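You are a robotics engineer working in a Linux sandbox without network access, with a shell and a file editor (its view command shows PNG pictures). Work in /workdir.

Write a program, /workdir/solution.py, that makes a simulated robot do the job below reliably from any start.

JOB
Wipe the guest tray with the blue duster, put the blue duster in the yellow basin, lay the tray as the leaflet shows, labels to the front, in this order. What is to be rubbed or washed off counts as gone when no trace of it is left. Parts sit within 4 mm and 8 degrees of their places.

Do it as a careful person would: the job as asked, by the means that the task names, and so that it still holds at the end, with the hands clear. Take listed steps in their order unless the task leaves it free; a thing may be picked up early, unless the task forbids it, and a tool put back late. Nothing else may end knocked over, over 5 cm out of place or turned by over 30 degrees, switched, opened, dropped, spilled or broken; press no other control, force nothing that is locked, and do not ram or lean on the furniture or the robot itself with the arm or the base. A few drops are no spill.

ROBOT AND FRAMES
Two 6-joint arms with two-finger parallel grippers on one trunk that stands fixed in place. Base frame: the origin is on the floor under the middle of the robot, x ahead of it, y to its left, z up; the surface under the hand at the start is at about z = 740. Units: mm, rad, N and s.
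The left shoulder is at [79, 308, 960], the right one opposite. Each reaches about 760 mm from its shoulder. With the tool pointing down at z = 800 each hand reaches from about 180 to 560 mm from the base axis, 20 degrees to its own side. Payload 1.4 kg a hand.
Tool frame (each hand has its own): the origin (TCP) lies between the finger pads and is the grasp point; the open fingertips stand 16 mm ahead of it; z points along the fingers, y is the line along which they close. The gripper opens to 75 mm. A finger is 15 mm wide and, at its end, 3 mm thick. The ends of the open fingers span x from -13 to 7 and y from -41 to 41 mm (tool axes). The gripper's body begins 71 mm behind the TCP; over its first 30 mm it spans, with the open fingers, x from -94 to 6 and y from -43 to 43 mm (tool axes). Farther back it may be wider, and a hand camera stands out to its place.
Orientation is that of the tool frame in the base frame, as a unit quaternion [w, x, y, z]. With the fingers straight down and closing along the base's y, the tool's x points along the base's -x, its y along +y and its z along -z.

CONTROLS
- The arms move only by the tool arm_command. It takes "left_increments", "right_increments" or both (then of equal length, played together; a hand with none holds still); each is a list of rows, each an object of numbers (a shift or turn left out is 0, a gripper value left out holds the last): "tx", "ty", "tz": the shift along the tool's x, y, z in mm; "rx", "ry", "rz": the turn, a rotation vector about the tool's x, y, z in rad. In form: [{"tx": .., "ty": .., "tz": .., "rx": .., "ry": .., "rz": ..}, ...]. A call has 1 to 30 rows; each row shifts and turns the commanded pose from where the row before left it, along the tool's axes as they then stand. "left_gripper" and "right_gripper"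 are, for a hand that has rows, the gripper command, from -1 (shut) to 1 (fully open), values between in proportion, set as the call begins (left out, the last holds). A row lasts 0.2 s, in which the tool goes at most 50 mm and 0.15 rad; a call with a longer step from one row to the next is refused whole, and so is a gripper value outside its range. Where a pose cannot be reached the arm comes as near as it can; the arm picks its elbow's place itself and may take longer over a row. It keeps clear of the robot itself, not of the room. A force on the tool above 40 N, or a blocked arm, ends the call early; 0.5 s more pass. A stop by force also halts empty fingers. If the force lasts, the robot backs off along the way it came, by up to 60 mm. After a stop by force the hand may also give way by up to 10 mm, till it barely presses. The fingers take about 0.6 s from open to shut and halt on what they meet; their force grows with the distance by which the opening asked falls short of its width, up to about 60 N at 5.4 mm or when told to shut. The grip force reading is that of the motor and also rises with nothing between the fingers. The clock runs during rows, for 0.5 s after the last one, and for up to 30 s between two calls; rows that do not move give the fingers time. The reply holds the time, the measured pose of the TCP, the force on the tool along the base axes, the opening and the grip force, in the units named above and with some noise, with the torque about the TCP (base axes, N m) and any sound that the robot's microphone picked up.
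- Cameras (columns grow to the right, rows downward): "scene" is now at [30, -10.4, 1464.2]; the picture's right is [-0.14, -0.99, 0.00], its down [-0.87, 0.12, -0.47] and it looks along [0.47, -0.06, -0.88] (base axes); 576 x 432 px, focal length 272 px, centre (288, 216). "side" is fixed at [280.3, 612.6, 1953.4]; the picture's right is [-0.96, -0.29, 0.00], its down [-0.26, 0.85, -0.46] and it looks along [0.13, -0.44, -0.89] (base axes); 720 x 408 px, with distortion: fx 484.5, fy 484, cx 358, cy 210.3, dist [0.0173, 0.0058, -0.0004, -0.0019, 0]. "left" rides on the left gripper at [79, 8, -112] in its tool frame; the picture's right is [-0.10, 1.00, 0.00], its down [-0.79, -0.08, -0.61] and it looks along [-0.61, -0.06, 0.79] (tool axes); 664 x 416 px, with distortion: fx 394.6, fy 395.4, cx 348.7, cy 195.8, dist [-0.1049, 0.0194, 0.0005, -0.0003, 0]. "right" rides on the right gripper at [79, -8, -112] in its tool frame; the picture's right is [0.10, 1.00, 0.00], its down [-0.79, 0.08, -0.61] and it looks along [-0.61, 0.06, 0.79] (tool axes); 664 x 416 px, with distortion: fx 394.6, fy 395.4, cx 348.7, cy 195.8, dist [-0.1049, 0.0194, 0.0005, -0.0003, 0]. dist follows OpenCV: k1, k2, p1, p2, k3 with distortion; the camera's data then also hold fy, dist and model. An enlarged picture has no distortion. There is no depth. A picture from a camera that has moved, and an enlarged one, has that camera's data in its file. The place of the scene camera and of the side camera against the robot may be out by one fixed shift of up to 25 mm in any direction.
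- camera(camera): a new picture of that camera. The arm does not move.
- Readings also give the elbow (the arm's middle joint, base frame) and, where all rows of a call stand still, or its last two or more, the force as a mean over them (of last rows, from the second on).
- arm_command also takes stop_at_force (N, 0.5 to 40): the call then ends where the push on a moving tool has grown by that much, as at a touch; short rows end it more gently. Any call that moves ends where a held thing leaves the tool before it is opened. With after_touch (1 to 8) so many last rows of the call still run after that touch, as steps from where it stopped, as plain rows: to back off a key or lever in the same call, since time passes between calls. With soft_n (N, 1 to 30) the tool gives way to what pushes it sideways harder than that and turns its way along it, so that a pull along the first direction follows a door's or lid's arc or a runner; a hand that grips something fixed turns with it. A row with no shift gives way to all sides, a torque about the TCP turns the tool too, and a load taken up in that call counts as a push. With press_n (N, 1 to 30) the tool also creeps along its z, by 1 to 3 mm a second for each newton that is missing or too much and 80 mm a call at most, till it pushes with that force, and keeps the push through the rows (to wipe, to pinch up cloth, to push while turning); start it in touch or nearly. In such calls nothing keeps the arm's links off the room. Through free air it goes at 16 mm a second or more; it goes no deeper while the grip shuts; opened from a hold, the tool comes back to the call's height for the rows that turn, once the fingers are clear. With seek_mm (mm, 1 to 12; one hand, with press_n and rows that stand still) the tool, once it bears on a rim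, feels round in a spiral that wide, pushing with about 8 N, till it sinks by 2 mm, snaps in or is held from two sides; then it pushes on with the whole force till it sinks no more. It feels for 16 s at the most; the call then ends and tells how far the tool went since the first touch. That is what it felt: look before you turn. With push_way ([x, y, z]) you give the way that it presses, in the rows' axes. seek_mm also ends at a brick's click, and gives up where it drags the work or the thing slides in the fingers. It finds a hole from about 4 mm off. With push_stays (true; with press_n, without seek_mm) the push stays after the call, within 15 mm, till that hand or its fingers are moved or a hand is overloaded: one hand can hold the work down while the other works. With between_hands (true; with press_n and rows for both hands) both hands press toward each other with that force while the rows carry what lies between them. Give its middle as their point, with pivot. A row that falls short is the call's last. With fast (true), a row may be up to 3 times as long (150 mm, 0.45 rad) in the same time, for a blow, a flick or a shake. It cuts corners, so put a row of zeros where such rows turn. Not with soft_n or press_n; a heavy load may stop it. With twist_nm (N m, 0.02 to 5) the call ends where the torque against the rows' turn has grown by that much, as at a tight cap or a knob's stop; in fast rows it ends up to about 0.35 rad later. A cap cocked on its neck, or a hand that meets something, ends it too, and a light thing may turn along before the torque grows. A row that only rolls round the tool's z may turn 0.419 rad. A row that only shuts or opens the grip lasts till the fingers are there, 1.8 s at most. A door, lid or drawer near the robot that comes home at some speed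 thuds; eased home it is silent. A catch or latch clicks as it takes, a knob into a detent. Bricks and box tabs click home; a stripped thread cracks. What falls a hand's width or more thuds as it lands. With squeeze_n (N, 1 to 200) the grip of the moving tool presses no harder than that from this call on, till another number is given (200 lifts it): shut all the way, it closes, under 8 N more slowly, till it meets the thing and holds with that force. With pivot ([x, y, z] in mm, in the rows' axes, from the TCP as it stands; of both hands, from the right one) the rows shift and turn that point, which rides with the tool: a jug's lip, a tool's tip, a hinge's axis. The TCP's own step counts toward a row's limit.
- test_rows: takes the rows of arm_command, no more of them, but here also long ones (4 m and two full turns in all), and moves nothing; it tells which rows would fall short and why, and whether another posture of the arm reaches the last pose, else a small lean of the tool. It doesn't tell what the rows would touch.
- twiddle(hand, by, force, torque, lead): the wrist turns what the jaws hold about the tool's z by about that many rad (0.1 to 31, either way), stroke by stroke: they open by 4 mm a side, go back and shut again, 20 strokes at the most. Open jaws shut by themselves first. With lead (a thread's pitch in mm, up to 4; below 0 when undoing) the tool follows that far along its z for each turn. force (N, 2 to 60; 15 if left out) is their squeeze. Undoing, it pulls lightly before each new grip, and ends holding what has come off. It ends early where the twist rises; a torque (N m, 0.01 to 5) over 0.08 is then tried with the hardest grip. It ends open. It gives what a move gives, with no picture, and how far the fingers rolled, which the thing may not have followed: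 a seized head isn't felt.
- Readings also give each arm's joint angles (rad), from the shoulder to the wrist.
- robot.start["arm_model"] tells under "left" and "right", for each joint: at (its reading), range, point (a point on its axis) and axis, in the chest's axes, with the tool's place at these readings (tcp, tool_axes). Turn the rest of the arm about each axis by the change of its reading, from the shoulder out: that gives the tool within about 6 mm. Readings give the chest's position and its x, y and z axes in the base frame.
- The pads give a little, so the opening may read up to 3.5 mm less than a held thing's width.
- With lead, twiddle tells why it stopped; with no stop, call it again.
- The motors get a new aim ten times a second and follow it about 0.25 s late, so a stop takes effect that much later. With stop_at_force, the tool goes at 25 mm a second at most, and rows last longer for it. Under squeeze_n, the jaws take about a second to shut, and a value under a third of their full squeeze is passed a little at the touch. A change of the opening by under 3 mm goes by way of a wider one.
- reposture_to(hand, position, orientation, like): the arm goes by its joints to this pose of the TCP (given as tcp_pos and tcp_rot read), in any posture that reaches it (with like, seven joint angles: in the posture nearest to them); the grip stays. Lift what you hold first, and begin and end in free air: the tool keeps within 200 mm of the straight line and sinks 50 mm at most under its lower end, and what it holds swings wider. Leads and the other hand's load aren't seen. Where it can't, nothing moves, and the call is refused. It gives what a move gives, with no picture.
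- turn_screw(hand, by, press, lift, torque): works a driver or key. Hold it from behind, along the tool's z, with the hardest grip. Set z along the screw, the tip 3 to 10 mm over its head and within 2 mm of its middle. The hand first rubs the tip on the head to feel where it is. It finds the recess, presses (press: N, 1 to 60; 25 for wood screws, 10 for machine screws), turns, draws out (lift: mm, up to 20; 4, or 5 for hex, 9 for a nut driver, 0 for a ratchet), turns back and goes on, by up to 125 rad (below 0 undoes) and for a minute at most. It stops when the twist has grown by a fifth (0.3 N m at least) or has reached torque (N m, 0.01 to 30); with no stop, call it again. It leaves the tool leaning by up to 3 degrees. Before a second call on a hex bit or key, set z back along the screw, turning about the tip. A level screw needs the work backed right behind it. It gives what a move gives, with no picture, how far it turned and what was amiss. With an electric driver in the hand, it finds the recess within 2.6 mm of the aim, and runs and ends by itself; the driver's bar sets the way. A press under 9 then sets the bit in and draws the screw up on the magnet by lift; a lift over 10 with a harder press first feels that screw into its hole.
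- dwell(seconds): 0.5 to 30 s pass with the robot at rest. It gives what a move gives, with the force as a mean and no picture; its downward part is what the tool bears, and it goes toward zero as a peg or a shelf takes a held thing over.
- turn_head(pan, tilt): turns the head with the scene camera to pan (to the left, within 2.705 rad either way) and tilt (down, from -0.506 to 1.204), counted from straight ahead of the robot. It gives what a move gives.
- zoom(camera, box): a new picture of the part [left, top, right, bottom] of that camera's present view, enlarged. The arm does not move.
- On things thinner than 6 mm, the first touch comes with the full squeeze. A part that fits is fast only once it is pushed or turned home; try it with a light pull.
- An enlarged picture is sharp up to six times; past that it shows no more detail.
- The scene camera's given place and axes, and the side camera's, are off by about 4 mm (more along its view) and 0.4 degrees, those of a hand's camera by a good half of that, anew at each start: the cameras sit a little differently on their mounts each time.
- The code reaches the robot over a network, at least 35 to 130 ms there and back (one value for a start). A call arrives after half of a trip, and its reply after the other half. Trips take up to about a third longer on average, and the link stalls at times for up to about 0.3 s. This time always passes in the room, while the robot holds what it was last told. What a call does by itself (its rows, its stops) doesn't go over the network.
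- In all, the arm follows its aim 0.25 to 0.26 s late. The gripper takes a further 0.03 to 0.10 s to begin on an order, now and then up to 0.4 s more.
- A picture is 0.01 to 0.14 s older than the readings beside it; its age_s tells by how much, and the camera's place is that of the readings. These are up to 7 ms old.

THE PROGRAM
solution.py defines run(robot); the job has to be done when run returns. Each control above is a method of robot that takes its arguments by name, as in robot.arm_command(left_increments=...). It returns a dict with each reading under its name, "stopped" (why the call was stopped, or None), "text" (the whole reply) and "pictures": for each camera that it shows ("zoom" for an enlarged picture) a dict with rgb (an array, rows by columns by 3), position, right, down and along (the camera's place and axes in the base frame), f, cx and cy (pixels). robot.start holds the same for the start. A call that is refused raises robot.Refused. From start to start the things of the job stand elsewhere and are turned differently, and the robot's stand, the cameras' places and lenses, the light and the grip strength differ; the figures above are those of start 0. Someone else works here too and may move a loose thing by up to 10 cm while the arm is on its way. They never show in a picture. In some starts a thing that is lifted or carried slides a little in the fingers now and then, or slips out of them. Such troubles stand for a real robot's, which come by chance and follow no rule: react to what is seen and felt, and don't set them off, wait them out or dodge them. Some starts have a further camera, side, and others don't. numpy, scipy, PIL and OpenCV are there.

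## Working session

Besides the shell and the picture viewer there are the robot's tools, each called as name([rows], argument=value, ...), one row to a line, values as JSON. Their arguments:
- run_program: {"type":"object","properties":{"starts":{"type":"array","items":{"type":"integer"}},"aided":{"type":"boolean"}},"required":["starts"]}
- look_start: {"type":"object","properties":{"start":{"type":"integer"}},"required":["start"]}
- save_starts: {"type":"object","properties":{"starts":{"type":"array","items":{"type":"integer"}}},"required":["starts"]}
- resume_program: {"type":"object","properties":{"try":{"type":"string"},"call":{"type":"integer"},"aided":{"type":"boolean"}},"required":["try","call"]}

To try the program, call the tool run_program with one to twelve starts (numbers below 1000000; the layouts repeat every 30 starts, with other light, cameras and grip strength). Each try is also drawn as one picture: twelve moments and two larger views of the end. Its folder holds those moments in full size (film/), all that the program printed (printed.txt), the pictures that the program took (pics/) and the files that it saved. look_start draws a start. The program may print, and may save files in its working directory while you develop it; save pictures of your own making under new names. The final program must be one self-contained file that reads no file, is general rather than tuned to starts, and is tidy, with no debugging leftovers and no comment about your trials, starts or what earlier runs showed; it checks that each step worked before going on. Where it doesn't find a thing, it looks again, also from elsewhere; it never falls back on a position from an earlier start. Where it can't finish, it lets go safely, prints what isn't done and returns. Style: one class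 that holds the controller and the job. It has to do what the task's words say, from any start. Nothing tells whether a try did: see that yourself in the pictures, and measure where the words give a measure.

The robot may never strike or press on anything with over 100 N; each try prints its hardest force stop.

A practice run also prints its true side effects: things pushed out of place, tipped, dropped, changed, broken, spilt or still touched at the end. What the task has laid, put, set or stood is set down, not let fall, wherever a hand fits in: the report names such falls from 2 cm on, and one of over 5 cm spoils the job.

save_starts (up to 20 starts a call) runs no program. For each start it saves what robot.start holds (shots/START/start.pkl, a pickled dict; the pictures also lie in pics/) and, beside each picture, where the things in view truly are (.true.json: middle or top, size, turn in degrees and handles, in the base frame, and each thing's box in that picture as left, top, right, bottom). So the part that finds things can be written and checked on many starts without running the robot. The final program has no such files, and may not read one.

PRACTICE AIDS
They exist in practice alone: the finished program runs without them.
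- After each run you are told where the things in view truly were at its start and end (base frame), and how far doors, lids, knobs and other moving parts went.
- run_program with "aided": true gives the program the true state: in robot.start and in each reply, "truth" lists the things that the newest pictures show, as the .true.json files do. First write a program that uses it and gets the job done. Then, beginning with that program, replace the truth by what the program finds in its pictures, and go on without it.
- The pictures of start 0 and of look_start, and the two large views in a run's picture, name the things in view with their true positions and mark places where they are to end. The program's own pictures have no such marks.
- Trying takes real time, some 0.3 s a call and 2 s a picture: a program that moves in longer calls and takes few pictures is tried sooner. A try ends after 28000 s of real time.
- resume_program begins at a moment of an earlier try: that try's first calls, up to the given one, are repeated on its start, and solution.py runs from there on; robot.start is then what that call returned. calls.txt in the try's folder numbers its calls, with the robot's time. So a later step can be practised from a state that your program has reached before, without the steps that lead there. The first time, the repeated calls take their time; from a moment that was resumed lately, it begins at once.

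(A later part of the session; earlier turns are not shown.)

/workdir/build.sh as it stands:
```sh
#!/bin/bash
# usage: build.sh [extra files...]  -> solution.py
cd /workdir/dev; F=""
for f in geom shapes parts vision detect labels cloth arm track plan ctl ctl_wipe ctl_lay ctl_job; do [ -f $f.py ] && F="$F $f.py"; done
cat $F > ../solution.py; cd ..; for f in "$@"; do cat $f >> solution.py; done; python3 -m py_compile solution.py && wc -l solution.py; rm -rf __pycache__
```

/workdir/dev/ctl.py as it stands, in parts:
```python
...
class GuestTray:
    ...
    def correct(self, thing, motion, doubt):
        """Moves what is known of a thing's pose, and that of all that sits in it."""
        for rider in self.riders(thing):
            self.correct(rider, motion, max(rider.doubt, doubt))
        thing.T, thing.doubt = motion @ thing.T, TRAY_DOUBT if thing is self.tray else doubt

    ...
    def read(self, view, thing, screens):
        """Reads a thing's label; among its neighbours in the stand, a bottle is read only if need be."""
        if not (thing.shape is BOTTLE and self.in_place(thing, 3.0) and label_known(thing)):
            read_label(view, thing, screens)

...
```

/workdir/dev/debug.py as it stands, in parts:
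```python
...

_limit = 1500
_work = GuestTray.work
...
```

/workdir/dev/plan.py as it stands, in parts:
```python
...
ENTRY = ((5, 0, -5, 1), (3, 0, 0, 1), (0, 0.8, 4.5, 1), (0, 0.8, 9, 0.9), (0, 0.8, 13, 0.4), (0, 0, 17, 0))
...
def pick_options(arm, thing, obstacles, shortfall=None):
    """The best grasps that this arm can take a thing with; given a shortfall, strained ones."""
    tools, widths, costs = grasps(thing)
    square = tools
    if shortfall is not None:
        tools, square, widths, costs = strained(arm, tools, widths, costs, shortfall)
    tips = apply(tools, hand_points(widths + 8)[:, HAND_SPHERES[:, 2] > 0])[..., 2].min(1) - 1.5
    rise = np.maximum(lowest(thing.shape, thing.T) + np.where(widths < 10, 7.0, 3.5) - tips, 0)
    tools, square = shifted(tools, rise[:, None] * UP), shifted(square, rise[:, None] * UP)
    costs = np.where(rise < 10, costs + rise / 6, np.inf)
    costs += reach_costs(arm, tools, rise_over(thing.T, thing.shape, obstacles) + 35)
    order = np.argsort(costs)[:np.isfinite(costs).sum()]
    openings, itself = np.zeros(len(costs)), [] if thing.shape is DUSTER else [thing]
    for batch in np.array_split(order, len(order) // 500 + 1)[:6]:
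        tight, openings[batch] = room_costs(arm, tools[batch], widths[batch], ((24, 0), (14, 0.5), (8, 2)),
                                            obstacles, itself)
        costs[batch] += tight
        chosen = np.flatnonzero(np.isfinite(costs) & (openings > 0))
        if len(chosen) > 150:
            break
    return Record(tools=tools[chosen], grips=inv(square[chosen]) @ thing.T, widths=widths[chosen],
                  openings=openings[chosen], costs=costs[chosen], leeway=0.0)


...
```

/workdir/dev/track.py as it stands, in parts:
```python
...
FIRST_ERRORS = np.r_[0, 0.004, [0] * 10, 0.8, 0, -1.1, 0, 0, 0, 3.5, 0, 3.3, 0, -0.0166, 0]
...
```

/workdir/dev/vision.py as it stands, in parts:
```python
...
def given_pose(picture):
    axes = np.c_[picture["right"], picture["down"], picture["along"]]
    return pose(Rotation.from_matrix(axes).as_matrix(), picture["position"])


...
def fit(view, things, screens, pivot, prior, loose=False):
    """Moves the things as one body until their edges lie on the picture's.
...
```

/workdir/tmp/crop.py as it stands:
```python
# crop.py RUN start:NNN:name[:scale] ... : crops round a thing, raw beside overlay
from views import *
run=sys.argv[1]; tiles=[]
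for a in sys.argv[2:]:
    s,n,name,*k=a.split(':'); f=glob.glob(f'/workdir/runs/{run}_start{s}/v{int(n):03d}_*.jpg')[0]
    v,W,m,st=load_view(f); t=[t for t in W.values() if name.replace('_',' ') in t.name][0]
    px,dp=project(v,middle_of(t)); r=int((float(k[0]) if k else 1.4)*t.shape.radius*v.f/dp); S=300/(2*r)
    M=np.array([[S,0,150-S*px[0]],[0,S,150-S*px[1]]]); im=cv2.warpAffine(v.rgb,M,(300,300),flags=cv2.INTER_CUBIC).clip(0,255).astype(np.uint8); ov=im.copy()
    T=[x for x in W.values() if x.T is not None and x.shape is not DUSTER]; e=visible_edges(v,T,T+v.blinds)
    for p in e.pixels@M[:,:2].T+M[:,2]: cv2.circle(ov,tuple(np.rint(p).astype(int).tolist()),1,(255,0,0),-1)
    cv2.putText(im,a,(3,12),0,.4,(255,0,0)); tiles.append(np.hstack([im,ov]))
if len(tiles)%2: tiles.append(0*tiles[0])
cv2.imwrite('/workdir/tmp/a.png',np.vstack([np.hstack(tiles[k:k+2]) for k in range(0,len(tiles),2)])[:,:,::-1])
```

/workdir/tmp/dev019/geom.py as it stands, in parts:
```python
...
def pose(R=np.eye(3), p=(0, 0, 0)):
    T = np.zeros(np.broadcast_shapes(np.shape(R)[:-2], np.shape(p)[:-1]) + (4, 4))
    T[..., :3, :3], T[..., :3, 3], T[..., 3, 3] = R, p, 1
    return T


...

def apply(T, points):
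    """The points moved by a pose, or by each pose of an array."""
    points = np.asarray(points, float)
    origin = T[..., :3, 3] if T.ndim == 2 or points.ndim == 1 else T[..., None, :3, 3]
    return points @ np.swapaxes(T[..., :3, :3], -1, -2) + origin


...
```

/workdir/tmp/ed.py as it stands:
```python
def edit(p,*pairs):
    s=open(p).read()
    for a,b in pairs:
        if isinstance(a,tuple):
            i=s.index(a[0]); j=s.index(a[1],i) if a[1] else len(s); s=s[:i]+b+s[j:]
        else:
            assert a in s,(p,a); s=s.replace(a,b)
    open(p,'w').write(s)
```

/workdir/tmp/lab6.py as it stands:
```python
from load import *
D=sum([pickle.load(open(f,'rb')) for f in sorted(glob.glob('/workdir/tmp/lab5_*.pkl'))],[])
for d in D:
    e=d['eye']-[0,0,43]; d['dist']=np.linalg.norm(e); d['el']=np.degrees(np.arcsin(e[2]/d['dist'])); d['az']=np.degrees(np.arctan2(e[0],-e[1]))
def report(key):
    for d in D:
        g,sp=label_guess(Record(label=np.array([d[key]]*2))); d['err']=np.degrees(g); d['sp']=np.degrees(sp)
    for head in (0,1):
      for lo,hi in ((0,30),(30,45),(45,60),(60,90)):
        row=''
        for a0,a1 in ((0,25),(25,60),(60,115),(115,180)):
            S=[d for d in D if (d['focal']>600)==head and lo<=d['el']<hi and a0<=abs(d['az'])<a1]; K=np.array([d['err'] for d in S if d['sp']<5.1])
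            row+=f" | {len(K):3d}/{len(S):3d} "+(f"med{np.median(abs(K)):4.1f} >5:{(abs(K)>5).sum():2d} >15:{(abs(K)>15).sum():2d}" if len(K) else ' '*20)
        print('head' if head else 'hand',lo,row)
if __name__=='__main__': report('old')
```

```bash
cd /workdir; python3 - <<'E'
exec(open('tmp/ed.py').read())
edit('dev/geom.py',('def apply(','''def squared(T):
    """The pose without the rounding errors that long chains of products leave in its axes."""
    return pose(Rotation.from_matrix(T[:3, :3]).as_matrix(), T[:3, 3])


def apply('''))
edit('dev/vision.py',('''    axes = np.c_[picture["right"], picture["down"], picture["along"]]
    return pose(Rotation.from_matrix(axes).as_matrix(), picture["position"])''','''    return squared(pose(np.c_[picture["right"], picture["down"], picture["along"]], picture["position"]))'''))
edit('dev/ctl.py',('thing.T, thing.doubt = motion @ thing.T,','thing.T, thing.doubt = squared(motion @ thing.T),'))
edit('dev/plan.py',('    if shortfall is not None:\n        tools, square','    if shortfall is not None and len(tools):\n        tools, square'))
E
./build.sh dev/debug.py tmp/nowipe.py; (for s in 1 3 5; do python3 tmp/mock.py $s 0; done > /tmp/o0.txt 2>&1 &  for s in 2 4; do python3 tmp/mock.py $s 0.08; done > /tmp/o1.txt 2>&1; wait); cat /tmp/o0.txt /tmp/o1.txt | cut -c1-250 | tail -30
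```

```text
2740 solution.py
1 t 773 cpu 8 11111111111111111 Done: tray wiped, duster in the basin, tray laid.
3 t 771 cpu 14 21211111111111111 Done: tray wiped, duster in the basin, tray laid.
5 t 817 cpu 11 11111212111121111 Done: tray wiped, duster in the basin, tray laid.
2 t 828 cpu 16 22111111112121111 Done: tray wiped, duster in the basin, tray laid.
4 t 862 cpu 15 12211122111121111 Done: tray wiped, duster in the basin, tray laid.
```

```bash
cd /workdir; sed -i 's/^_limit = 1500/_limit = 1800/' dev/debug.py; ./build.sh dev/debug.py
```

```text
2737 solution.py
```

run_program(starts=[0,1,5,6,7,13,14,15,16,17], aided=true)

```text
start 0: the program ran to its end; ended at 1808 s after 949 calls; force stops 0; side effects: none; picture: runs/020_start0/film.png
truly, at the start (base frame, mm): blue duster middle [355.0, -320.0, 750.0]; guest tray middle [428.0, -56.0, 750.0], turned -180.0 degrees; basin top [355.0, -320.0, 744.0], turned -88.0 degrees; teak bottle stand middle [271.0, 322.0, 752.0], turned -88.0 degrees; shampoo miniature middle [295.0, 184.0, 787.0], turned 125.0 degrees; conditioner miniature middle [465.0, 425.0, 787.0], turned 161.0 degrees; shower gel miniature middle [454.0, 223.0, 787.0], turned 105.0 degrees; body lotion miniature middle [421.0, 143.0, 787.0], turned 15.0 degrees; teak carton rack middle [528.0, 350.0, 755.0], turned -91.0 degrees; dental kit carton middle [351.0, 398.0, 790.0], turned 139.0 degrees; vanity kit carton middle [539.0, 211.0, 777.0], turned -93.0 degrees; shower cap carton middle [630.0, 130.0, 777.0], turned 21.0 degrees; grey soap dish middle [684.0, 379.0, 749.0], turned -90.0 degrees; wrapped guest soap middle [617.0, 208.0, 751.0], turned 1.0 degrees; teak coaster middle [570.0, -347.0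, 748.0], turned 87.0 degrees; tooth glass middle [568.0, -249.0, 783.0], turned 92.0 degrees
truly, at the end (base frame, mm): blue duster middle [361.0, -321.0, 752.0]; guest tray middle [428.0, -56.0, 750.0], turned -180.0 degrees; basin top [355.0, -320.0, 744.0], turned -88.0 degrees; teak bottle stand middle [457.0, -55.0, 756.0], turned 0.0 degrees; shampoo miniature middle [310.0, -496.0, 787.0], turned 133.0 degrees; conditioner miniature middle [479.0, -55.0, 797.0], turned -174.0 degrees; shower gel miniature middle [433.0, -55.0, 797.0], turned -173.0 degrees; body lotion miniature middle [421.0, 143.0, 787.0], turned 15.0 degrees; teak carton rack middle [484.0, -140.0, 759.0], turned 0.0 degrees; dental kit carton middle [545.0, -140.0, 800.0], turned -180.0 degrees; vanity kit carton middle [484.0, -139.0, 787.0], turned 180.0 degrees; shower cap carton middle [424.0, -140.0, 787.0], turned 180.0 degrees; grey soap dish middle [487.0, 19.0, 753.0], turned -180.0 degrees; wrapped guest soap middle [617.0, 208.0, 751.0], turned 1.0 degrees; teak coaster middle [310.0, -11.0, 752.0], turned -95.0 degrees; tooth glass middle [568.0, -249.0, 783.0], turned 92.0 degrees
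marks 72 [ 8. 11. 13. 17. 59.]
marks 0 []
LATE
1808 s; tries 24112323113000000
Not done: laying the bottle stand, laying the conditioner, laying the shower gel, laying the shampoo, laying the body lotion, laying the soap, laying the back glass, laying the front glass, laying the back cover, laying the front cover

start 1: the program ran to its end; ended at 1441 s after 899 calls; force stops 0; side effects: none; picture: runs/020_start1/film.png
truly, at the start (base frame, mm): blue duster middle [346.0, -211.0, 750.0]; guest tray middle [386.0, 133.0, 750.0], turned -88.0 degrees; basin top [346.0, -211.0, 744.0], turned -85.0 degrees; teak bottle stand middle [299.0, 577.0, 752.0], turned 85.0 degrees; shampoo miniature middle [693.0, 410.0, 787.0], turned 79.0 degrees; conditioner miniature middle [394.0, 352.0, 787.0], turned 74.0 degrees; shower gel miniature middle [301.0, 411.0, 787.0], turned -9.0 degrees; body lotion miniature middle [412.0, 628.0, 787.0], turned -126.0 degrees; teak carton rack middle [518.0, 478.0, 755.0], turned -87.0 degrees; dental kit carton middle [618.0, 264.0, 790.0], turned -164.0 degrees; vanity kit carton middle [453.0, 510.0, 777.0], turned 146.0 degrees; shower cap carton middle [244.0, 420.0, 777.0], turned 85.0 degrees; grey soap dish middle [614.0, 523.0, 749.0], turned -38.0 degrees; wrapped guest soap middle [515.0, 626.0, 751.0], turned -126.0 degrees; teak coaster middle [529.0, -129.0, 748.0], turned 25.0 degrees; tooth glass middle [442.0, -365.0, 783.0], turned -84.0 degrees
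truly, at the end (base frame, mm): blue duster middle [343.0, -211.0, 753.0]; guest tray middle [386.0, 133.0, 750.0], turned -88.0 degrees; basin top [346.0, -211.0, 744.0], turned -85.0 degrees; teak bottle stand middle [384.0, 191.0, 756.0], turned -88.0 degrees; shampoo miniature middle [383.0, 261.0, 797.0], turned -85.0 degrees; conditioner miniature middle [383.0, 215.0, 797.0], turned -90.0 degrees; shower gel miniature middle [386.0, 169.0, 797.0], turned -88.0 degrees; body lotion miniature middle [388.0, 123.0, 797.0], turned -86.0 degrees; teak carton rack middle [470.0, 194.0, 759.0], turned -87.0 degrees; dental kit carton middle [466.0, 254.0, 800.0], turned -86.0 degrees; vanity kit carton middle [470.0, 194.0, 787.0], turned -87.0 degrees; shower cap carton middle [473.0, 133.0, 787.0], turned -87.0 degrees; grey soap dish middle [308.0, 188.0, 753.0], turned 93.0 degrees; wrapped guest soap middle [308.0, 187.0, 759.0], turned -87.0 degrees; teak coaster middle [448.0, 21.0, 752.0], turned 47.0 degrees; tooth glass middle [450.0, 22.0, 793.0], turned -44.0 degrees
marks 72 [ 8. 11. 14. 17. 59.]
marks 0 []
1440 s; tries 11212231112231311
Not done: laying the back coaster, laying the back glass

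start 5: the program ran to its end; ended at 1357 s after 966 calls; force stops 0; side effects: none; picture: runs/020_start5/film.png
truly, at the start (base frame, mm): blue duster middle [396.0, -284.0, 750.0]; guest tray middle [424.0, -25.0, 750.0], turned -1.0 degrees; basin top [396.0, -284.0, 744.0], turned -98.0 degrees; teak bottle stand middle [290.0, 247.0, 752.0], turned -88.0 degrees; shampoo miniature middle [601.0, 504.0, 787.0], turned 13.0 degrees; conditioner miniature middle [384.0, 467.0, 787.0], turned 83.0 degrees; shower gel miniature middle [325.0, 443.0, 787.0], turned 9.0 degrees; body lotion miniature middle [302.0, 546.0, 787.0], turned 158.0 degrees; teak carton rack middle [519.0, 306.0, 755.0], turned 88.0 degrees; dental kit carton middle [501.0, 507.0, 790.0], turned 51.0 degrees; vanity kit carton middle [373.0, 269.0, 777.0], turned -111.0 degrees; shower cap carton middle [391.0, 331.0, 777.0], turned -28.0 degrees; grey soap dish middle [696.0, 388.0, 749.0], turned 41.0 degrees; wrapped guest soap middle [616.0, 205.0, 751.0], turned 78.0 degrees; teak coaster middle [554.0, -234.0, 748.0], turned -98.0 degrees; tooth glass middle [731.0, -228.0, 783.0], turned -175.0 degrees
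truly, at the end (base frame, mm): blue duster middle [416.0, -287.0, 752.0]; guest tray middle [424.0, -25.0, 750.0], turned -1.0 degrees; basin top [396.0, -284.0, 744.0], turned -98.0 degrees; teak bottle stand middle [483.0, -28.0, 756.0], turned -1.0 degrees; shampoo miniature middle [553.0, -29.0, 797.0], turned -179.0 degrees; conditioner miniature middle [505.0, -27.0, 797.0], turned 179.0 degrees; shower gel miniature middle [459.0, -27.0, 797.0], turned 177.0 degrees; body lotion miniature middle [415.0, -26.0, 797.0], turned -180.0 degrees; teak carton rack middle [479.0, -110.0, 759.0], turned -2.0 degrees; dental kit carton middle [538.0, -112.0, 800.0], turned 178.0 degrees; vanity kit carton middle [479.0, -110.0, 787.0], turned 178.0 degrees; shower cap carton middle [419.0, -108.0, 787.0], turned 179.0 degrees; grey soap dish middle [483.0, 45.0, 753.0], turned 0.0 degrees; wrapped guest soap middle [484.0, 47.0, 759.0], turned 179.0 degrees; teak coaster middle [306.0, -71.0, 752.0], turned -39.0 degrees; tooth glass middle [304.0, -71.0, 793.0], turned -131.0 degrees
marks 72 [ 8. 10. 12. 16. 58.]
marks 0 []
1356 s; tries 11212112112271211
Not done: laying the soap dish, laying the soap

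start 6: the program ran to its end; ended at 1810 s after 1029 calls; force stops 0; side effects: gt glass1 is still touched; picture: runs/020_start6/film.png
truly, at the start (base frame, mm): blue duster middle [317.0, -443.0, 750.0]; guest tray middle [337.0, -119.0, 750.0], turned -91.0 degrees; basin top [317.0, -443.0, 744.0], turned -84.0 degrees; teak bottle stand middle [241.0, 222.0, 752.0], turned -96.0 degrees; shampoo miniature middle [321.0, 258.0, 787.0], turned -80.0 degrees; conditioner miniature middle [602.0, 210.0, 787.0], turned 170.0 degrees; shower gel miniature middle [439.0, 111.0, 787.0], turned 108.0 degrees; body lotion miniature middle [380.0, 285.0, 787.0], turned 168.0 degrees; teak carton rack middle [521.0, 232.0, 755.0], turned -94.0 degrees; dental kit carton middle [399.0, 197.0, 790.0], turned 147.0 degrees; vanity kit carton middle [610.0, 380.0, 777.0], turned 105.0 degrees; shower cap carton middle [329.0, 373.0, 777.0], turned -73.0 degrees; grey soap dish middle [672.0, 240.0, 749.0], turned 88.0 degrees; wrapped guest soap middle [550.0, 2.0, 751.0], turned 114.0 degrees; teak coaster middle [540.0, -151.0, 748.0], turned -114.0 degrees; tooth glass middle [483.0, -430.0, 783.0], turned -174.0 degrees
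truly, at the end (base frame, mm): blue duster middle [312.0, -447.0, 753.0]; guest tray middle [337.0, -119.0, 750.0], turned -91.0 degrees; basin top [317.0, -443.0, 744.0], turned -84.0 degrees; teak bottle stand middle [329.0, -106.0, 756.0], turned -90.0 degrees; shampoo miniature middle [332.0, 8.0, 791.0], turned -83.0 degrees; conditioner miniature middle [328.0, -37.0, 797.0], turned -89.0 degrees; shower gel miniature middle [328.0, -83.0, 797.0], turned -96.0 degrees; body lotion miniature middle [328.0, -128.0, 797.0], turned -90.0 degrees; teak carton rack middle [413.0, -63.0, 759.0], turned 91.0 degrees; dental kit carton middle [413.0, -3.0, 800.0], turned -89.0 degrees; vanity kit carton middle [414.0, -62.0, 787.0], turned -90.0 degrees; shower cap carton middle [414.0, -124.0, 787.0], turned -90.0 degrees; grey soap dish middle [264.0, -60.0, 753.0], turned -91.0 degrees; wrapped guest soap middle [263.0, -61.0, 759.0], turned -91.0 degrees; teak coaster middle [384.0, -238.0, 752.0], turned 32.0 degrees; tooth glass middle [290.0, -236.0, 793.0], turned -175.0 degrees
marks 72 [ 8. 11. 13. 16. 57.]
marks 0 []
LATE
1810 s; tries 12411341537493100
Not done: laying the soap dish, laying the back coaster, laying the front coaster, laying the soap, laying the back glass, laying the front glass, laying the back cover, laying the front cover

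start 7: the program ran to its end; ended at 1522 s after 862 calls; force stops 0; side effects: gt soap on the floor; gt dish broken; picture: runs/020_start7/film.png
truly, at the start (base frame, mm): blue duster middle [362.0, -384.0, 750.0]; guest tray middle [396.0, -52.0, 750.0], turned -91.0 degrees; basin top [362.0, -384.0, 744.0], turned -94.0 degrees; teak bottle stand middle [260.0, 249.0, 752.0], turned -96.0 degrees; shampoo miniature middle [438.0, 446.0, 787.0], turned -66.0 degrees; conditioner miniature middle [444.0, 208.0, 787.0], turned 90.0 degrees; shower gel miniature middle [381.0, 208.0, 787.0], turned -159.0 degrees; body lotion miniature middle [281.0, 416.0, 787.0], turned -53.0 degrees; teak carton rack middle [518.0, 290.0, 755.0], turned -99.0 degrees; dental kit carton middle [427.0, 295.0, 790.0], turned 57.0 degrees; vanity kit carton middle [562.0, -75.0, 777.0], turned 67.0 degrees; shower cap carton middle [362.0, 297.0, 777.0], turned 149.0 degrees; grey soap dish middle [632.0, 347.0, 749.0], turned -135.0 degrees; wrapped guest soap middle [610.0, 148.0, 751.0], turned -44.0 degrees; teak coaster middle [507.0, -318.0, 748.0], turned -85.0 degrees; tooth glass middle [600.0, -300.0, 783.0], turned 167.0 degrees
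truly, at the end (base frame, mm): blue duster middle [361.0, -387.0, 752.0]; guest tray middle [397.0, -52.0, 750.0], turned -91.0 degrees; basin top [362.0, -384.0, 744.0], turned -94.0 degrees; teak bottle stand middle [398.0, 5.0, 756.0], turned -90.0 degrees; shampoo miniature middle [399.0, 75.0, 797.0], turned -91.0 degrees; conditioner miniature middle [400.0, 29.0, 797.0], turned -90.0 degrees; shower gel miniature middle [399.0, -17.0, 797.0], turned -92.0 degrees; body lotion miniature middle [487.0, 305.0, 757.0], turned -94.0 degrees; teak carton rack middle [482.0, 7.0, 759.0], turned -91.0 degrees; dental kit carton middle [483.0, 68.0, 800.0], turned -91.0 degrees; vanity kit carton middle [481.0, 6.0, 787.0], turned -91.0 degrees; shower cap carton middle [480.0, -53.0, 787.0], turned -91.0 degrees; grey soap dish middle [7754.0, -6055.0, -59993.0], turned 17.0 degrees; wrapped guest soap middle [-202.0, 365.0, 11.0], turned 102.0 degrees; teak coaster middle [446.0, -168.0, 752.0], turned -115.0 degrees; tooth glass middle [446.0, -169.0, 793.0], turned 160.0 degrees
marks 72 [ 8. 11. 13. 17. 59.]
marks 0 []
1507 s; tries 11911221211921112
Not done: laying the soap dish, laying the front coaster, laying the body lotion, laying the soap, laying the front glass

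start 13: the program ran to its end; ended at 1736 s after 956 calls; force stops 0; side effects: gt coaster0 on the floor; picture: runs/020_start13/film.png
truly, at the start (base frame, mm): blue duster middle [354.0, -287.0, 750.0]; guest tray middle [424.0, 60.0, 750.0], turned -93.0 degrees; basin top [354.0, -287.0, 744.0], turned -99.0 degrees; teak bottle stand middle [274.0, 407.0, 752.0], turned -88.0 degrees; shampoo miniature middle [368.0, 364.0, 787.0], turned -52.0 degrees; conditioner miniature middle [430.0, 440.0, 787.0], turned 114.0 degrees; shower gel miniature middle [243.0, 173.0, 787.0], turned 163.0 degrees; body lotion miniature middle [612.0, 357.0, 787.0], turned -178.0 degrees; teak carton rack middle [525.0, 375.0, 755.0], turned -92.0 degrees; dental kit carton middle [632.0, 231.0, 790.0], turned -18.0 degrees; vanity kit carton middle [444.0, 326.0, 777.0], turned 11.0 degrees; shower cap carton middle [363.0, 296.0, 777.0], turned 149.0 degrees; grey soap dish middle [728.0, 326.0, 749.0], turned 113.0 degrees; wrapped guest soap middle [657.0, 510.0, 751.0], turned -144.0 degrees; teak coaster middle [633.0, -293.0, 748.0], turned -139.0 degrees; tooth glass middle [604.0, -386.0, 783.0], turned 167.0 degrees
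truly, at the end (base frame, mm): blue duster middle [354.0, -287.0, 753.0]; guest tray middle [424.0, 60.0, 750.0], turned -93.0 degrees; basin top [354.0, -287.0, 744.0], turned -99.0 degrees; teak bottle stand middle [429.0, 120.0, 756.0], turned 87.0 degrees; shampoo miniature middle [434.0, 188.0, 797.0], turned -91.0 degrees; conditioner miniature middle [431.0, 142.0, 797.0], turned -95.0 degrees; shower gel miniature middle [427.0, 97.0, 797.0], turned -93.0 degrees; body lotion miniature middle [426.0, 51.0, 797.0], turned -93.0 degrees; teak carton rack middle [513.0, 113.0, 759.0], turned 86.0 degrees; dental kit carton middle [517.0, 173.0, 800.0], turned -93.0 degrees; vanity kit carton middle [514.0, 112.0, 787.0], turned -94.0 degrees; shower cap carton middle [509.0, 54.0, 787.0], turned -93.0 degrees; grey soap dish middle [354.0, 124.0, 753.0], turned -93.0 degrees; wrapped guest soap middle [354.0, 123.0, 759.0], turned -92.0 degrees; teak coaster middle [-1313.0, -1139.0, 8.0], turned 60.0 degrees; tooth glass middle [604.0, -386.0, 783.0], turned 167.0 degrees
marks 72 [ 7.  9. 11. 14. 51.]
marks 0 []
1720 s; tries 11319111111122010
Not done: laying the front coaster, laying the front glass, laying the front cover

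start 14: the program ran to its end; ended at 1450 s after 865 calls; force stops 0; side effects: none; picture: runs/020_start14/film.png
truly, at the start (base frame, mm): blue duster middle [290.0, -313.0, 750.0]; guest tray middle [345.0, 69.0, 750.0], turned -91.0 degrees; basin top [290.0, -313.0, 744.0], turned -88.0 degrees; teak bottle stand middle [243.0, 372.0, 752.0], turned -80.0 degrees; shampoo miniature middle [344.0, 337.0, 787.0], turned -135.0 degrees; conditioner miniature middle [329.0, 610.0, 787.0], turned 35.0 degrees; shower gel miniature middle [407.0, 445.0, 787.0], turned -31.0 degrees; body lotion miniature middle [312.0, 523.0, 787.0], turned -149.0 degrees; teak carton rack middle [504.0, 327.0, 755.0], turned 13.0 degrees; dental kit carton middle [554.0, 70.0, 790.0], turned -132.0 degrees; vanity kit carton middle [326.0, 441.0, 777.0], turned -149.0 degrees; shower cap carton middle [644.0, 402.0, 777.0], turned -152.0 degrees; grey soap dish middle [539.0, 519.0, 749.0], turned 76.0 degrees; wrapped guest soap middle [561.0, 232.0, 751.0], turned -37.0 degrees; teak coaster middle [515.0, -186.0, 748.0], turned 166.0 degrees; tooth glass middle [564.0, -60.0, 783.0], turned -125.0 degrees
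truly, at the end (base frame, mm): blue duster middle [288.0, -315.0, 752.0]; guest tray middle [345.0, 69.0, 750.0], turned -91.0 degrees; basin top [290.0, -313.0, 744.0], turned -88.0 degrees; teak bottle stand middle [338.0, 128.0, 756.0], turned -90.0 degrees; shampoo miniature middle [339.0, 196.0, 797.0], turned -91.0 degrees; conditioner miniature middle [337.0, 151.0, 797.0], turned -89.0 degrees; shower gel miniature middle [337.0, 105.0, 797.0], turned -90.0 degrees; body lotion miniature middle [337.0, 60.0, 797.0], turned -89.0 degrees; teak carton rack middle [422.0, 127.0, 759.0], turned -90.0 degrees; dental kit carton middle [423.0, 186.0, 800.0], turned -90.0 degrees; vanity kit carton middle [421.0, 128.0, 787.0], turned -90.0 degrees; shower cap carton middle [423.0, 68.0, 787.0], turned -90.0 degrees; grey soap dish middle [272.0, 132.0, 753.0], turned -92.0 degrees; wrapped guest soap middle [272.0, 130.0, 759.0], turned -91.0 degrees; teak coaster middle [386.0, -47.0, 752.0], turned 85.0 degrees; tooth glass middle [288.0, -48.0, 793.0], turned 146.0 degrees
marks 72 [ 7.  9. 12. 14. 53.]
marks 0 []
1449 s; tries 11312221421292211
Not done: laying the soap dish, laying the soap

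start 15: the program ran to its end; ended at 1313 s after 782 calls; force stops 0; side effects: none; picture: runs/020_start15/film.png
truly, at the start (base frame, mm): blue duster middle [418.0, -326.0, 750.0]; guest tray middle [426.0, -15.0, 750.0], turned -89.0 degrees; basin top [418.0, -327.0, 744.0], turned -86.0 degrees; teak bottle stand middle [339.0, 316.0, 752.0], turned 105.0 degrees; shampoo miniature middle [492.0, 310.0, 787.0], turned -180.0 degrees; conditioner miniature middle [531.0, 489.0, 787.0], turned 61.0 degrees; shower gel miniature middle [654.0, 130.0, 787.0], turned -143.0 degrees; body lotion miniature middle [592.0, 493.0, 787.0], turned -3.0 degrees; teak carton rack middle [564.0, 278.0, 755.0], turned 96.0 degrees; dental kit carton middle [745.0, 252.0, 790.0], turned 147.0 degrees; vanity kit carton middle [430.0, 309.0, 777.0], turned -153.0 degrees; shower cap carton middle [443.0, 214.0, 777.0], turned -157.0 degrees; grey soap dish middle [651.0, 389.0, 749.0], turned -96.0 degrees; wrapped guest soap middle [445.0, 393.0, 751.0], turned 91.0 degrees; teak coaster middle [647.0, -185.0, 748.0], turned -74.0 degrees; tooth glass middle [660.0, -37.0, 783.0], turned 12.0 degrees
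truly, at the end (base frame, mm): blue duster middle [423.0, -321.0, 752.0]; guest tray middle [426.0, -15.0, 750.0], turned -89.0 degrees; basin top [418.0, -327.0, 744.0], turned -86.0 degrees; teak bottle stand middle [427.0, 45.0, 756.0], turned -89.0 degrees; shampoo miniature middle [426.0, 113.0, 797.0], turned -90.0 degrees; conditioner miniature middle [428.0, 67.0, 797.0], turned -90.0 degrees; shower gel miniature middle [428.0, 21.0, 797.0], turned -90.0 degrees; body lotion miniature middle [429.0, -25.0, 797.0], turned -90.0 degrees; teak carton rack middle [510.0, 45.0, 759.0], turned 90.0 degrees; dental kit carton middle [510.0, 105.0, 800.0], turned -89.0 degrees; vanity kit carton middle [511.0, 44.0, 787.0], turned -90.0 degrees; shower cap carton middle [510.0, -14.0, 787.0], turned -90.0 degrees; grey soap dish middle [349.0, 43.0, 753.0], turned -89.0 degrees; wrapped guest soap middle [349.0, 41.0, 759.0], turned -89.0 degrees; teak coaster middle [382.0, -134.0, 752.0], turned -4.0 degrees; tooth glass middle [383.0, -133.0, 793.0], turned -58.0 degrees
marks 72 [ 8. 10. 13. 16. 53.]
marks 0 []
1312 s; tries 21115122121211229
Not done: laying the front cover

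start 16: the program ran to its end; ended at 1818 s after 1173 calls; force stops 0; side effects: none; picture: runs/020_start16/film.png
truly, at the start (base frame, mm): blue duster middle [307.0, -230.0, 750.0]; guest tray middle [370.0, 76.0, 750.0], turned -90.0 degrees; basin top [306.0, -230.0, 744.0], turned -80.0 degrees; teak bottle stand middle [230.0, 469.0, 752.0], turned -95.0 degrees; shampoo miniature middle [303.0, 297.0, 787.0], turned -42.0 degrees; conditioner miniature middle [386.0, 638.0, 787.0], turned 96.0 degrees; shower gel miniature middle [381.0, 413.0, 787.0], turned 84.0 degrees; body lotion miniature middle [496.0, 365.0, 787.0], turned 14.0 degrees; teak carton rack middle [684.0, 381.0, 755.0], turned -162.0 degrees; dental kit carton middle [555.0, 243.0, 790.0], turned -7.0 degrees; vanity kit carton middle [304.0, 390.0, 777.0], turned 68.0 degrees; shower cap carton middle [238.0, 630.0, 777.0], turned 138.0 degrees; grey soap dish middle [501.0, 466.0, 749.0], turned -115.0 degrees; wrapped guest soap middle [501.0, 606.0, 751.0], turned 177.0 degrees; teak coaster middle [721.0, -202.0, 748.0], turned 129.0 degrees; tooth glass middle [513.0, -307.0, 783.0], turned -56.0 degrees
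truly, at the end (base frame, mm): blue duster middle [294.0, -237.0, 752.0]; guest tray middle [372.0, 78.0, 750.0], turned -90.0 degrees; basin top [306.0, -230.0, 744.0], turned -80.0 degrees; teak bottle stand middle [331.0, 206.0, 773.0], turned 65.0 degrees; shampoo miniature middle [303.0, 297.0, 787.0], turned -42.0 degrees; conditioner miniature middle [365.0, 168.0, 791.0], turned -89.0 degrees; shower gel miniature middle [381.0, 413.0, 787.0], turned 84.0 degrees; body lotion miniature middle [496.0, 365.0, 787.0], turned 14.0 degrees; teak carton rack middle [458.0, 137.0, 759.0], turned 90.0 degrees; dental kit carton middle [457.0, 197.0, 800.0], turned -90.0 degrees; vanity kit carton middle [458.0, 136.0, 787.0], turned -91.0 degrees; shower cap carton middle [456.0, 78.0, 787.0], turned -90.0 degrees; grey soap dish middle [288.0, 138.0, 753.0], turned 85.0 degrees; wrapped guest soap middle [501.0, 606.0, 751.0], turned 177.0 degrees; teak coaster middle [329.0, -43.0, 752.0], turned -126.0 degrees; tooth glass middle [513.0, -307.0, 783.0], turned -56.0 degrees
marks 72 [ 7.  9. 12. 15. 53.]
marks 0 []
LATE
1818 s; tries 18113111900000000
Not done: laying the bottle stand, laying the soap dish, laying the conditioner, laying the shower gel, laying the shampoo, laying the body lotion, laying the soap, laying the back glass, laying the front glass, laying the back cover, laying the front cover

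start 17: the program ran to its end; ended at 1733 s after 940 calls; force stops 0; side effects: none; picture: runs/020_start17/film.png
truly, at the start (base frame, mm): blue duster middle [356.0, -206.0, 750.0]; guest tray middle [388.0, 107.0, 750.0], turned -94.0 degrees; basin top [355.0, -207.0, 744.0], turned -77.0 degrees; teak bottle stand middle [291.0, 439.0, 752.0], turned -78.0 degrees; shampoo miniature middle [488.0, 614.0, 787.0], turned -119.0 degrees; conditioner miniature middle [421.0, 597.0, 787.0], turned -59.0 degrees; shower gel miniature middle [383.0, 382.0, 787.0], turned 85.0 degrees; body lotion miniature middle [296.0, 595.0, 787.0], turned -166.0 degrees; teak carton rack middle [482.0, 459.0, 755.0], turned -89.0 degrees; dental kit carton middle [589.0, 290.0, 790.0], turned 118.0 degrees; vanity kit carton middle [377.0, 517.0, 777.0], turned 142.0 degrees; shower cap carton middle [624.0, 537.0, 777.0], turned 169.0 degrees; grey soap dish middle [597.0, 444.0, 749.0], turned 130.0 degrees; wrapped guest soap middle [741.0, 482.0, 751.0], turned 100.0 degrees; teak coaster middle [596.0, -61.0, 748.0], turned -161.0 degrees; tooth glass middle [584.0, 46.0, 783.0], turned -139.0 degrees
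truly, at the end (base frame, mm): blue duster middle [358.0, -209.0, 753.0]; guest tray middle [388.0, 107.0, 750.0], turned -94.0 degrees; basin top [355.0, -207.0, 744.0], turned -77.0 degrees; teak bottle stand middle [396.0, 165.0, 756.0], turned 86.0 degrees; shampoo miniature middle [401.0, 233.0, 797.0], turned -99.0 degrees; conditioner miniature middle [398.0, 188.0, 797.0], turned -94.0 degrees; shower gel miniature middle [394.0, 143.0, 797.0], turned -96.0 degrees; body lotion miniature middle [390.0, 95.0, 797.0], turned -94.0 degrees; teak carton rack middle [478.0, 158.0, 759.0], turned 85.0 degrees; dental kit carton middle [484.0, 218.0, 800.0], turned -95.0 degrees; vanity kit carton middle [478.0, 159.0, 787.0], turned -95.0 degrees; shower cap carton middle [473.0, 98.0, 787.0], turned -95.0 degrees; grey soap dish middle [316.0, 171.0, 753.0], turned 86.0 degrees; wrapped guest soap middle [318.0, 171.0, 759.0], turned -93.0 degrees; teak coaster middle [430.0, -14.0, 752.0], turned -165.0 degrees; tooth glass middle [584.0, 46.0, 783.0], turned -139.0 degrees
marks 72 [ 7.  9. 10. 13. 47.]
marks 0 []
1720 s; tries 21119122111121010
Not done: laying the front coaster, laying the front glass, laying the front cover
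```

```bash
cd /workdir; ls; wc -l dev/*.py; ls runs 2>/dev/null | tail -5; ls tmp | head -100
```

```text
build.sh
dev
pics
py
runs
shots
solution.py
start0
tmp
   169 dev/arm.py
    73 dev/cloth.py
   364 dev/ctl.py
    32 dev/ctl_job.py
   291 dev/ctl_lay.py
   103 dev/ctl_wipe.py
    24 dev/data.py
   214 dev/debug.py
   233 dev/detect.py
   104 dev/geom.py
    41 dev/kin.py
   127 dev/labels.py
     6 dev/load.py
   202 dev/parts.py
   385 dev/plan.py
   107 dev/shapes.py
    97 dev/track.py
    24 dev/views.py
   236 dev/vision.py
    21 dev/viz.py
  2853 total
020_start16
020_start17
020_start5
020_start6
020_start7
a.png
an.py
b.png
both.sh
bundle.py
c1.py
cams.pkl
closeups.pkl
cov.py
crop.py
d0.txt
d1.txt
det.py
dev019
e1.py
e2.py
e3.py
e4.py
e5.py
e6.py
e7.py
e8.py
e9.py
ed.py
err.pkl
err.py
err2.py
err2_0.pkl
err2_1.pkl
err2_10.pkl
err2_12.pkl
err2_2.pkl
err2_3.pkl
err2_4.pkl
err2_5.pkl
err2_6.pkl
err2_7.pkl
err2_8.pkl
err2_9.pkl
errfit.py
errfit2.py
errfit3.py
fr.py
g.py
j1.py
kf.py
kinfit.py
lab0.py
lab1.py
lab2.py
lab3.py
lab4.py
lab5.py
lab5_0.pkl
lab5_1.pkl
lab5_10.pkl
lab5_12.pkl
lab5_2.pkl
lab5_3.pkl
lab5_4.pkl
lab5_5.pkl
lab5_6.pkl
lab5_7.pkl
lab5_8.pkl
lab5_9.pkl
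lab6.py
leaf.py
leaf2.py
mock.py
mont.py
nowipe.py
ov.py
plan.py
pm.py
prof.py
sh.py
show.py
soapref.npy
t.py
tr.py
v.py
v2.py
w0.pkl
w1.pkl
w10.pkl
w11.pkl
w12.pkl
w13.pkl
w14.pkl
w15.pkl
w16.pkl
w17.pkl
w18.pkl
w19.pkl
w2.pkl
w20.pkl
w21.pkl
w22.pkl
w23.pkl
w24.pkl
```

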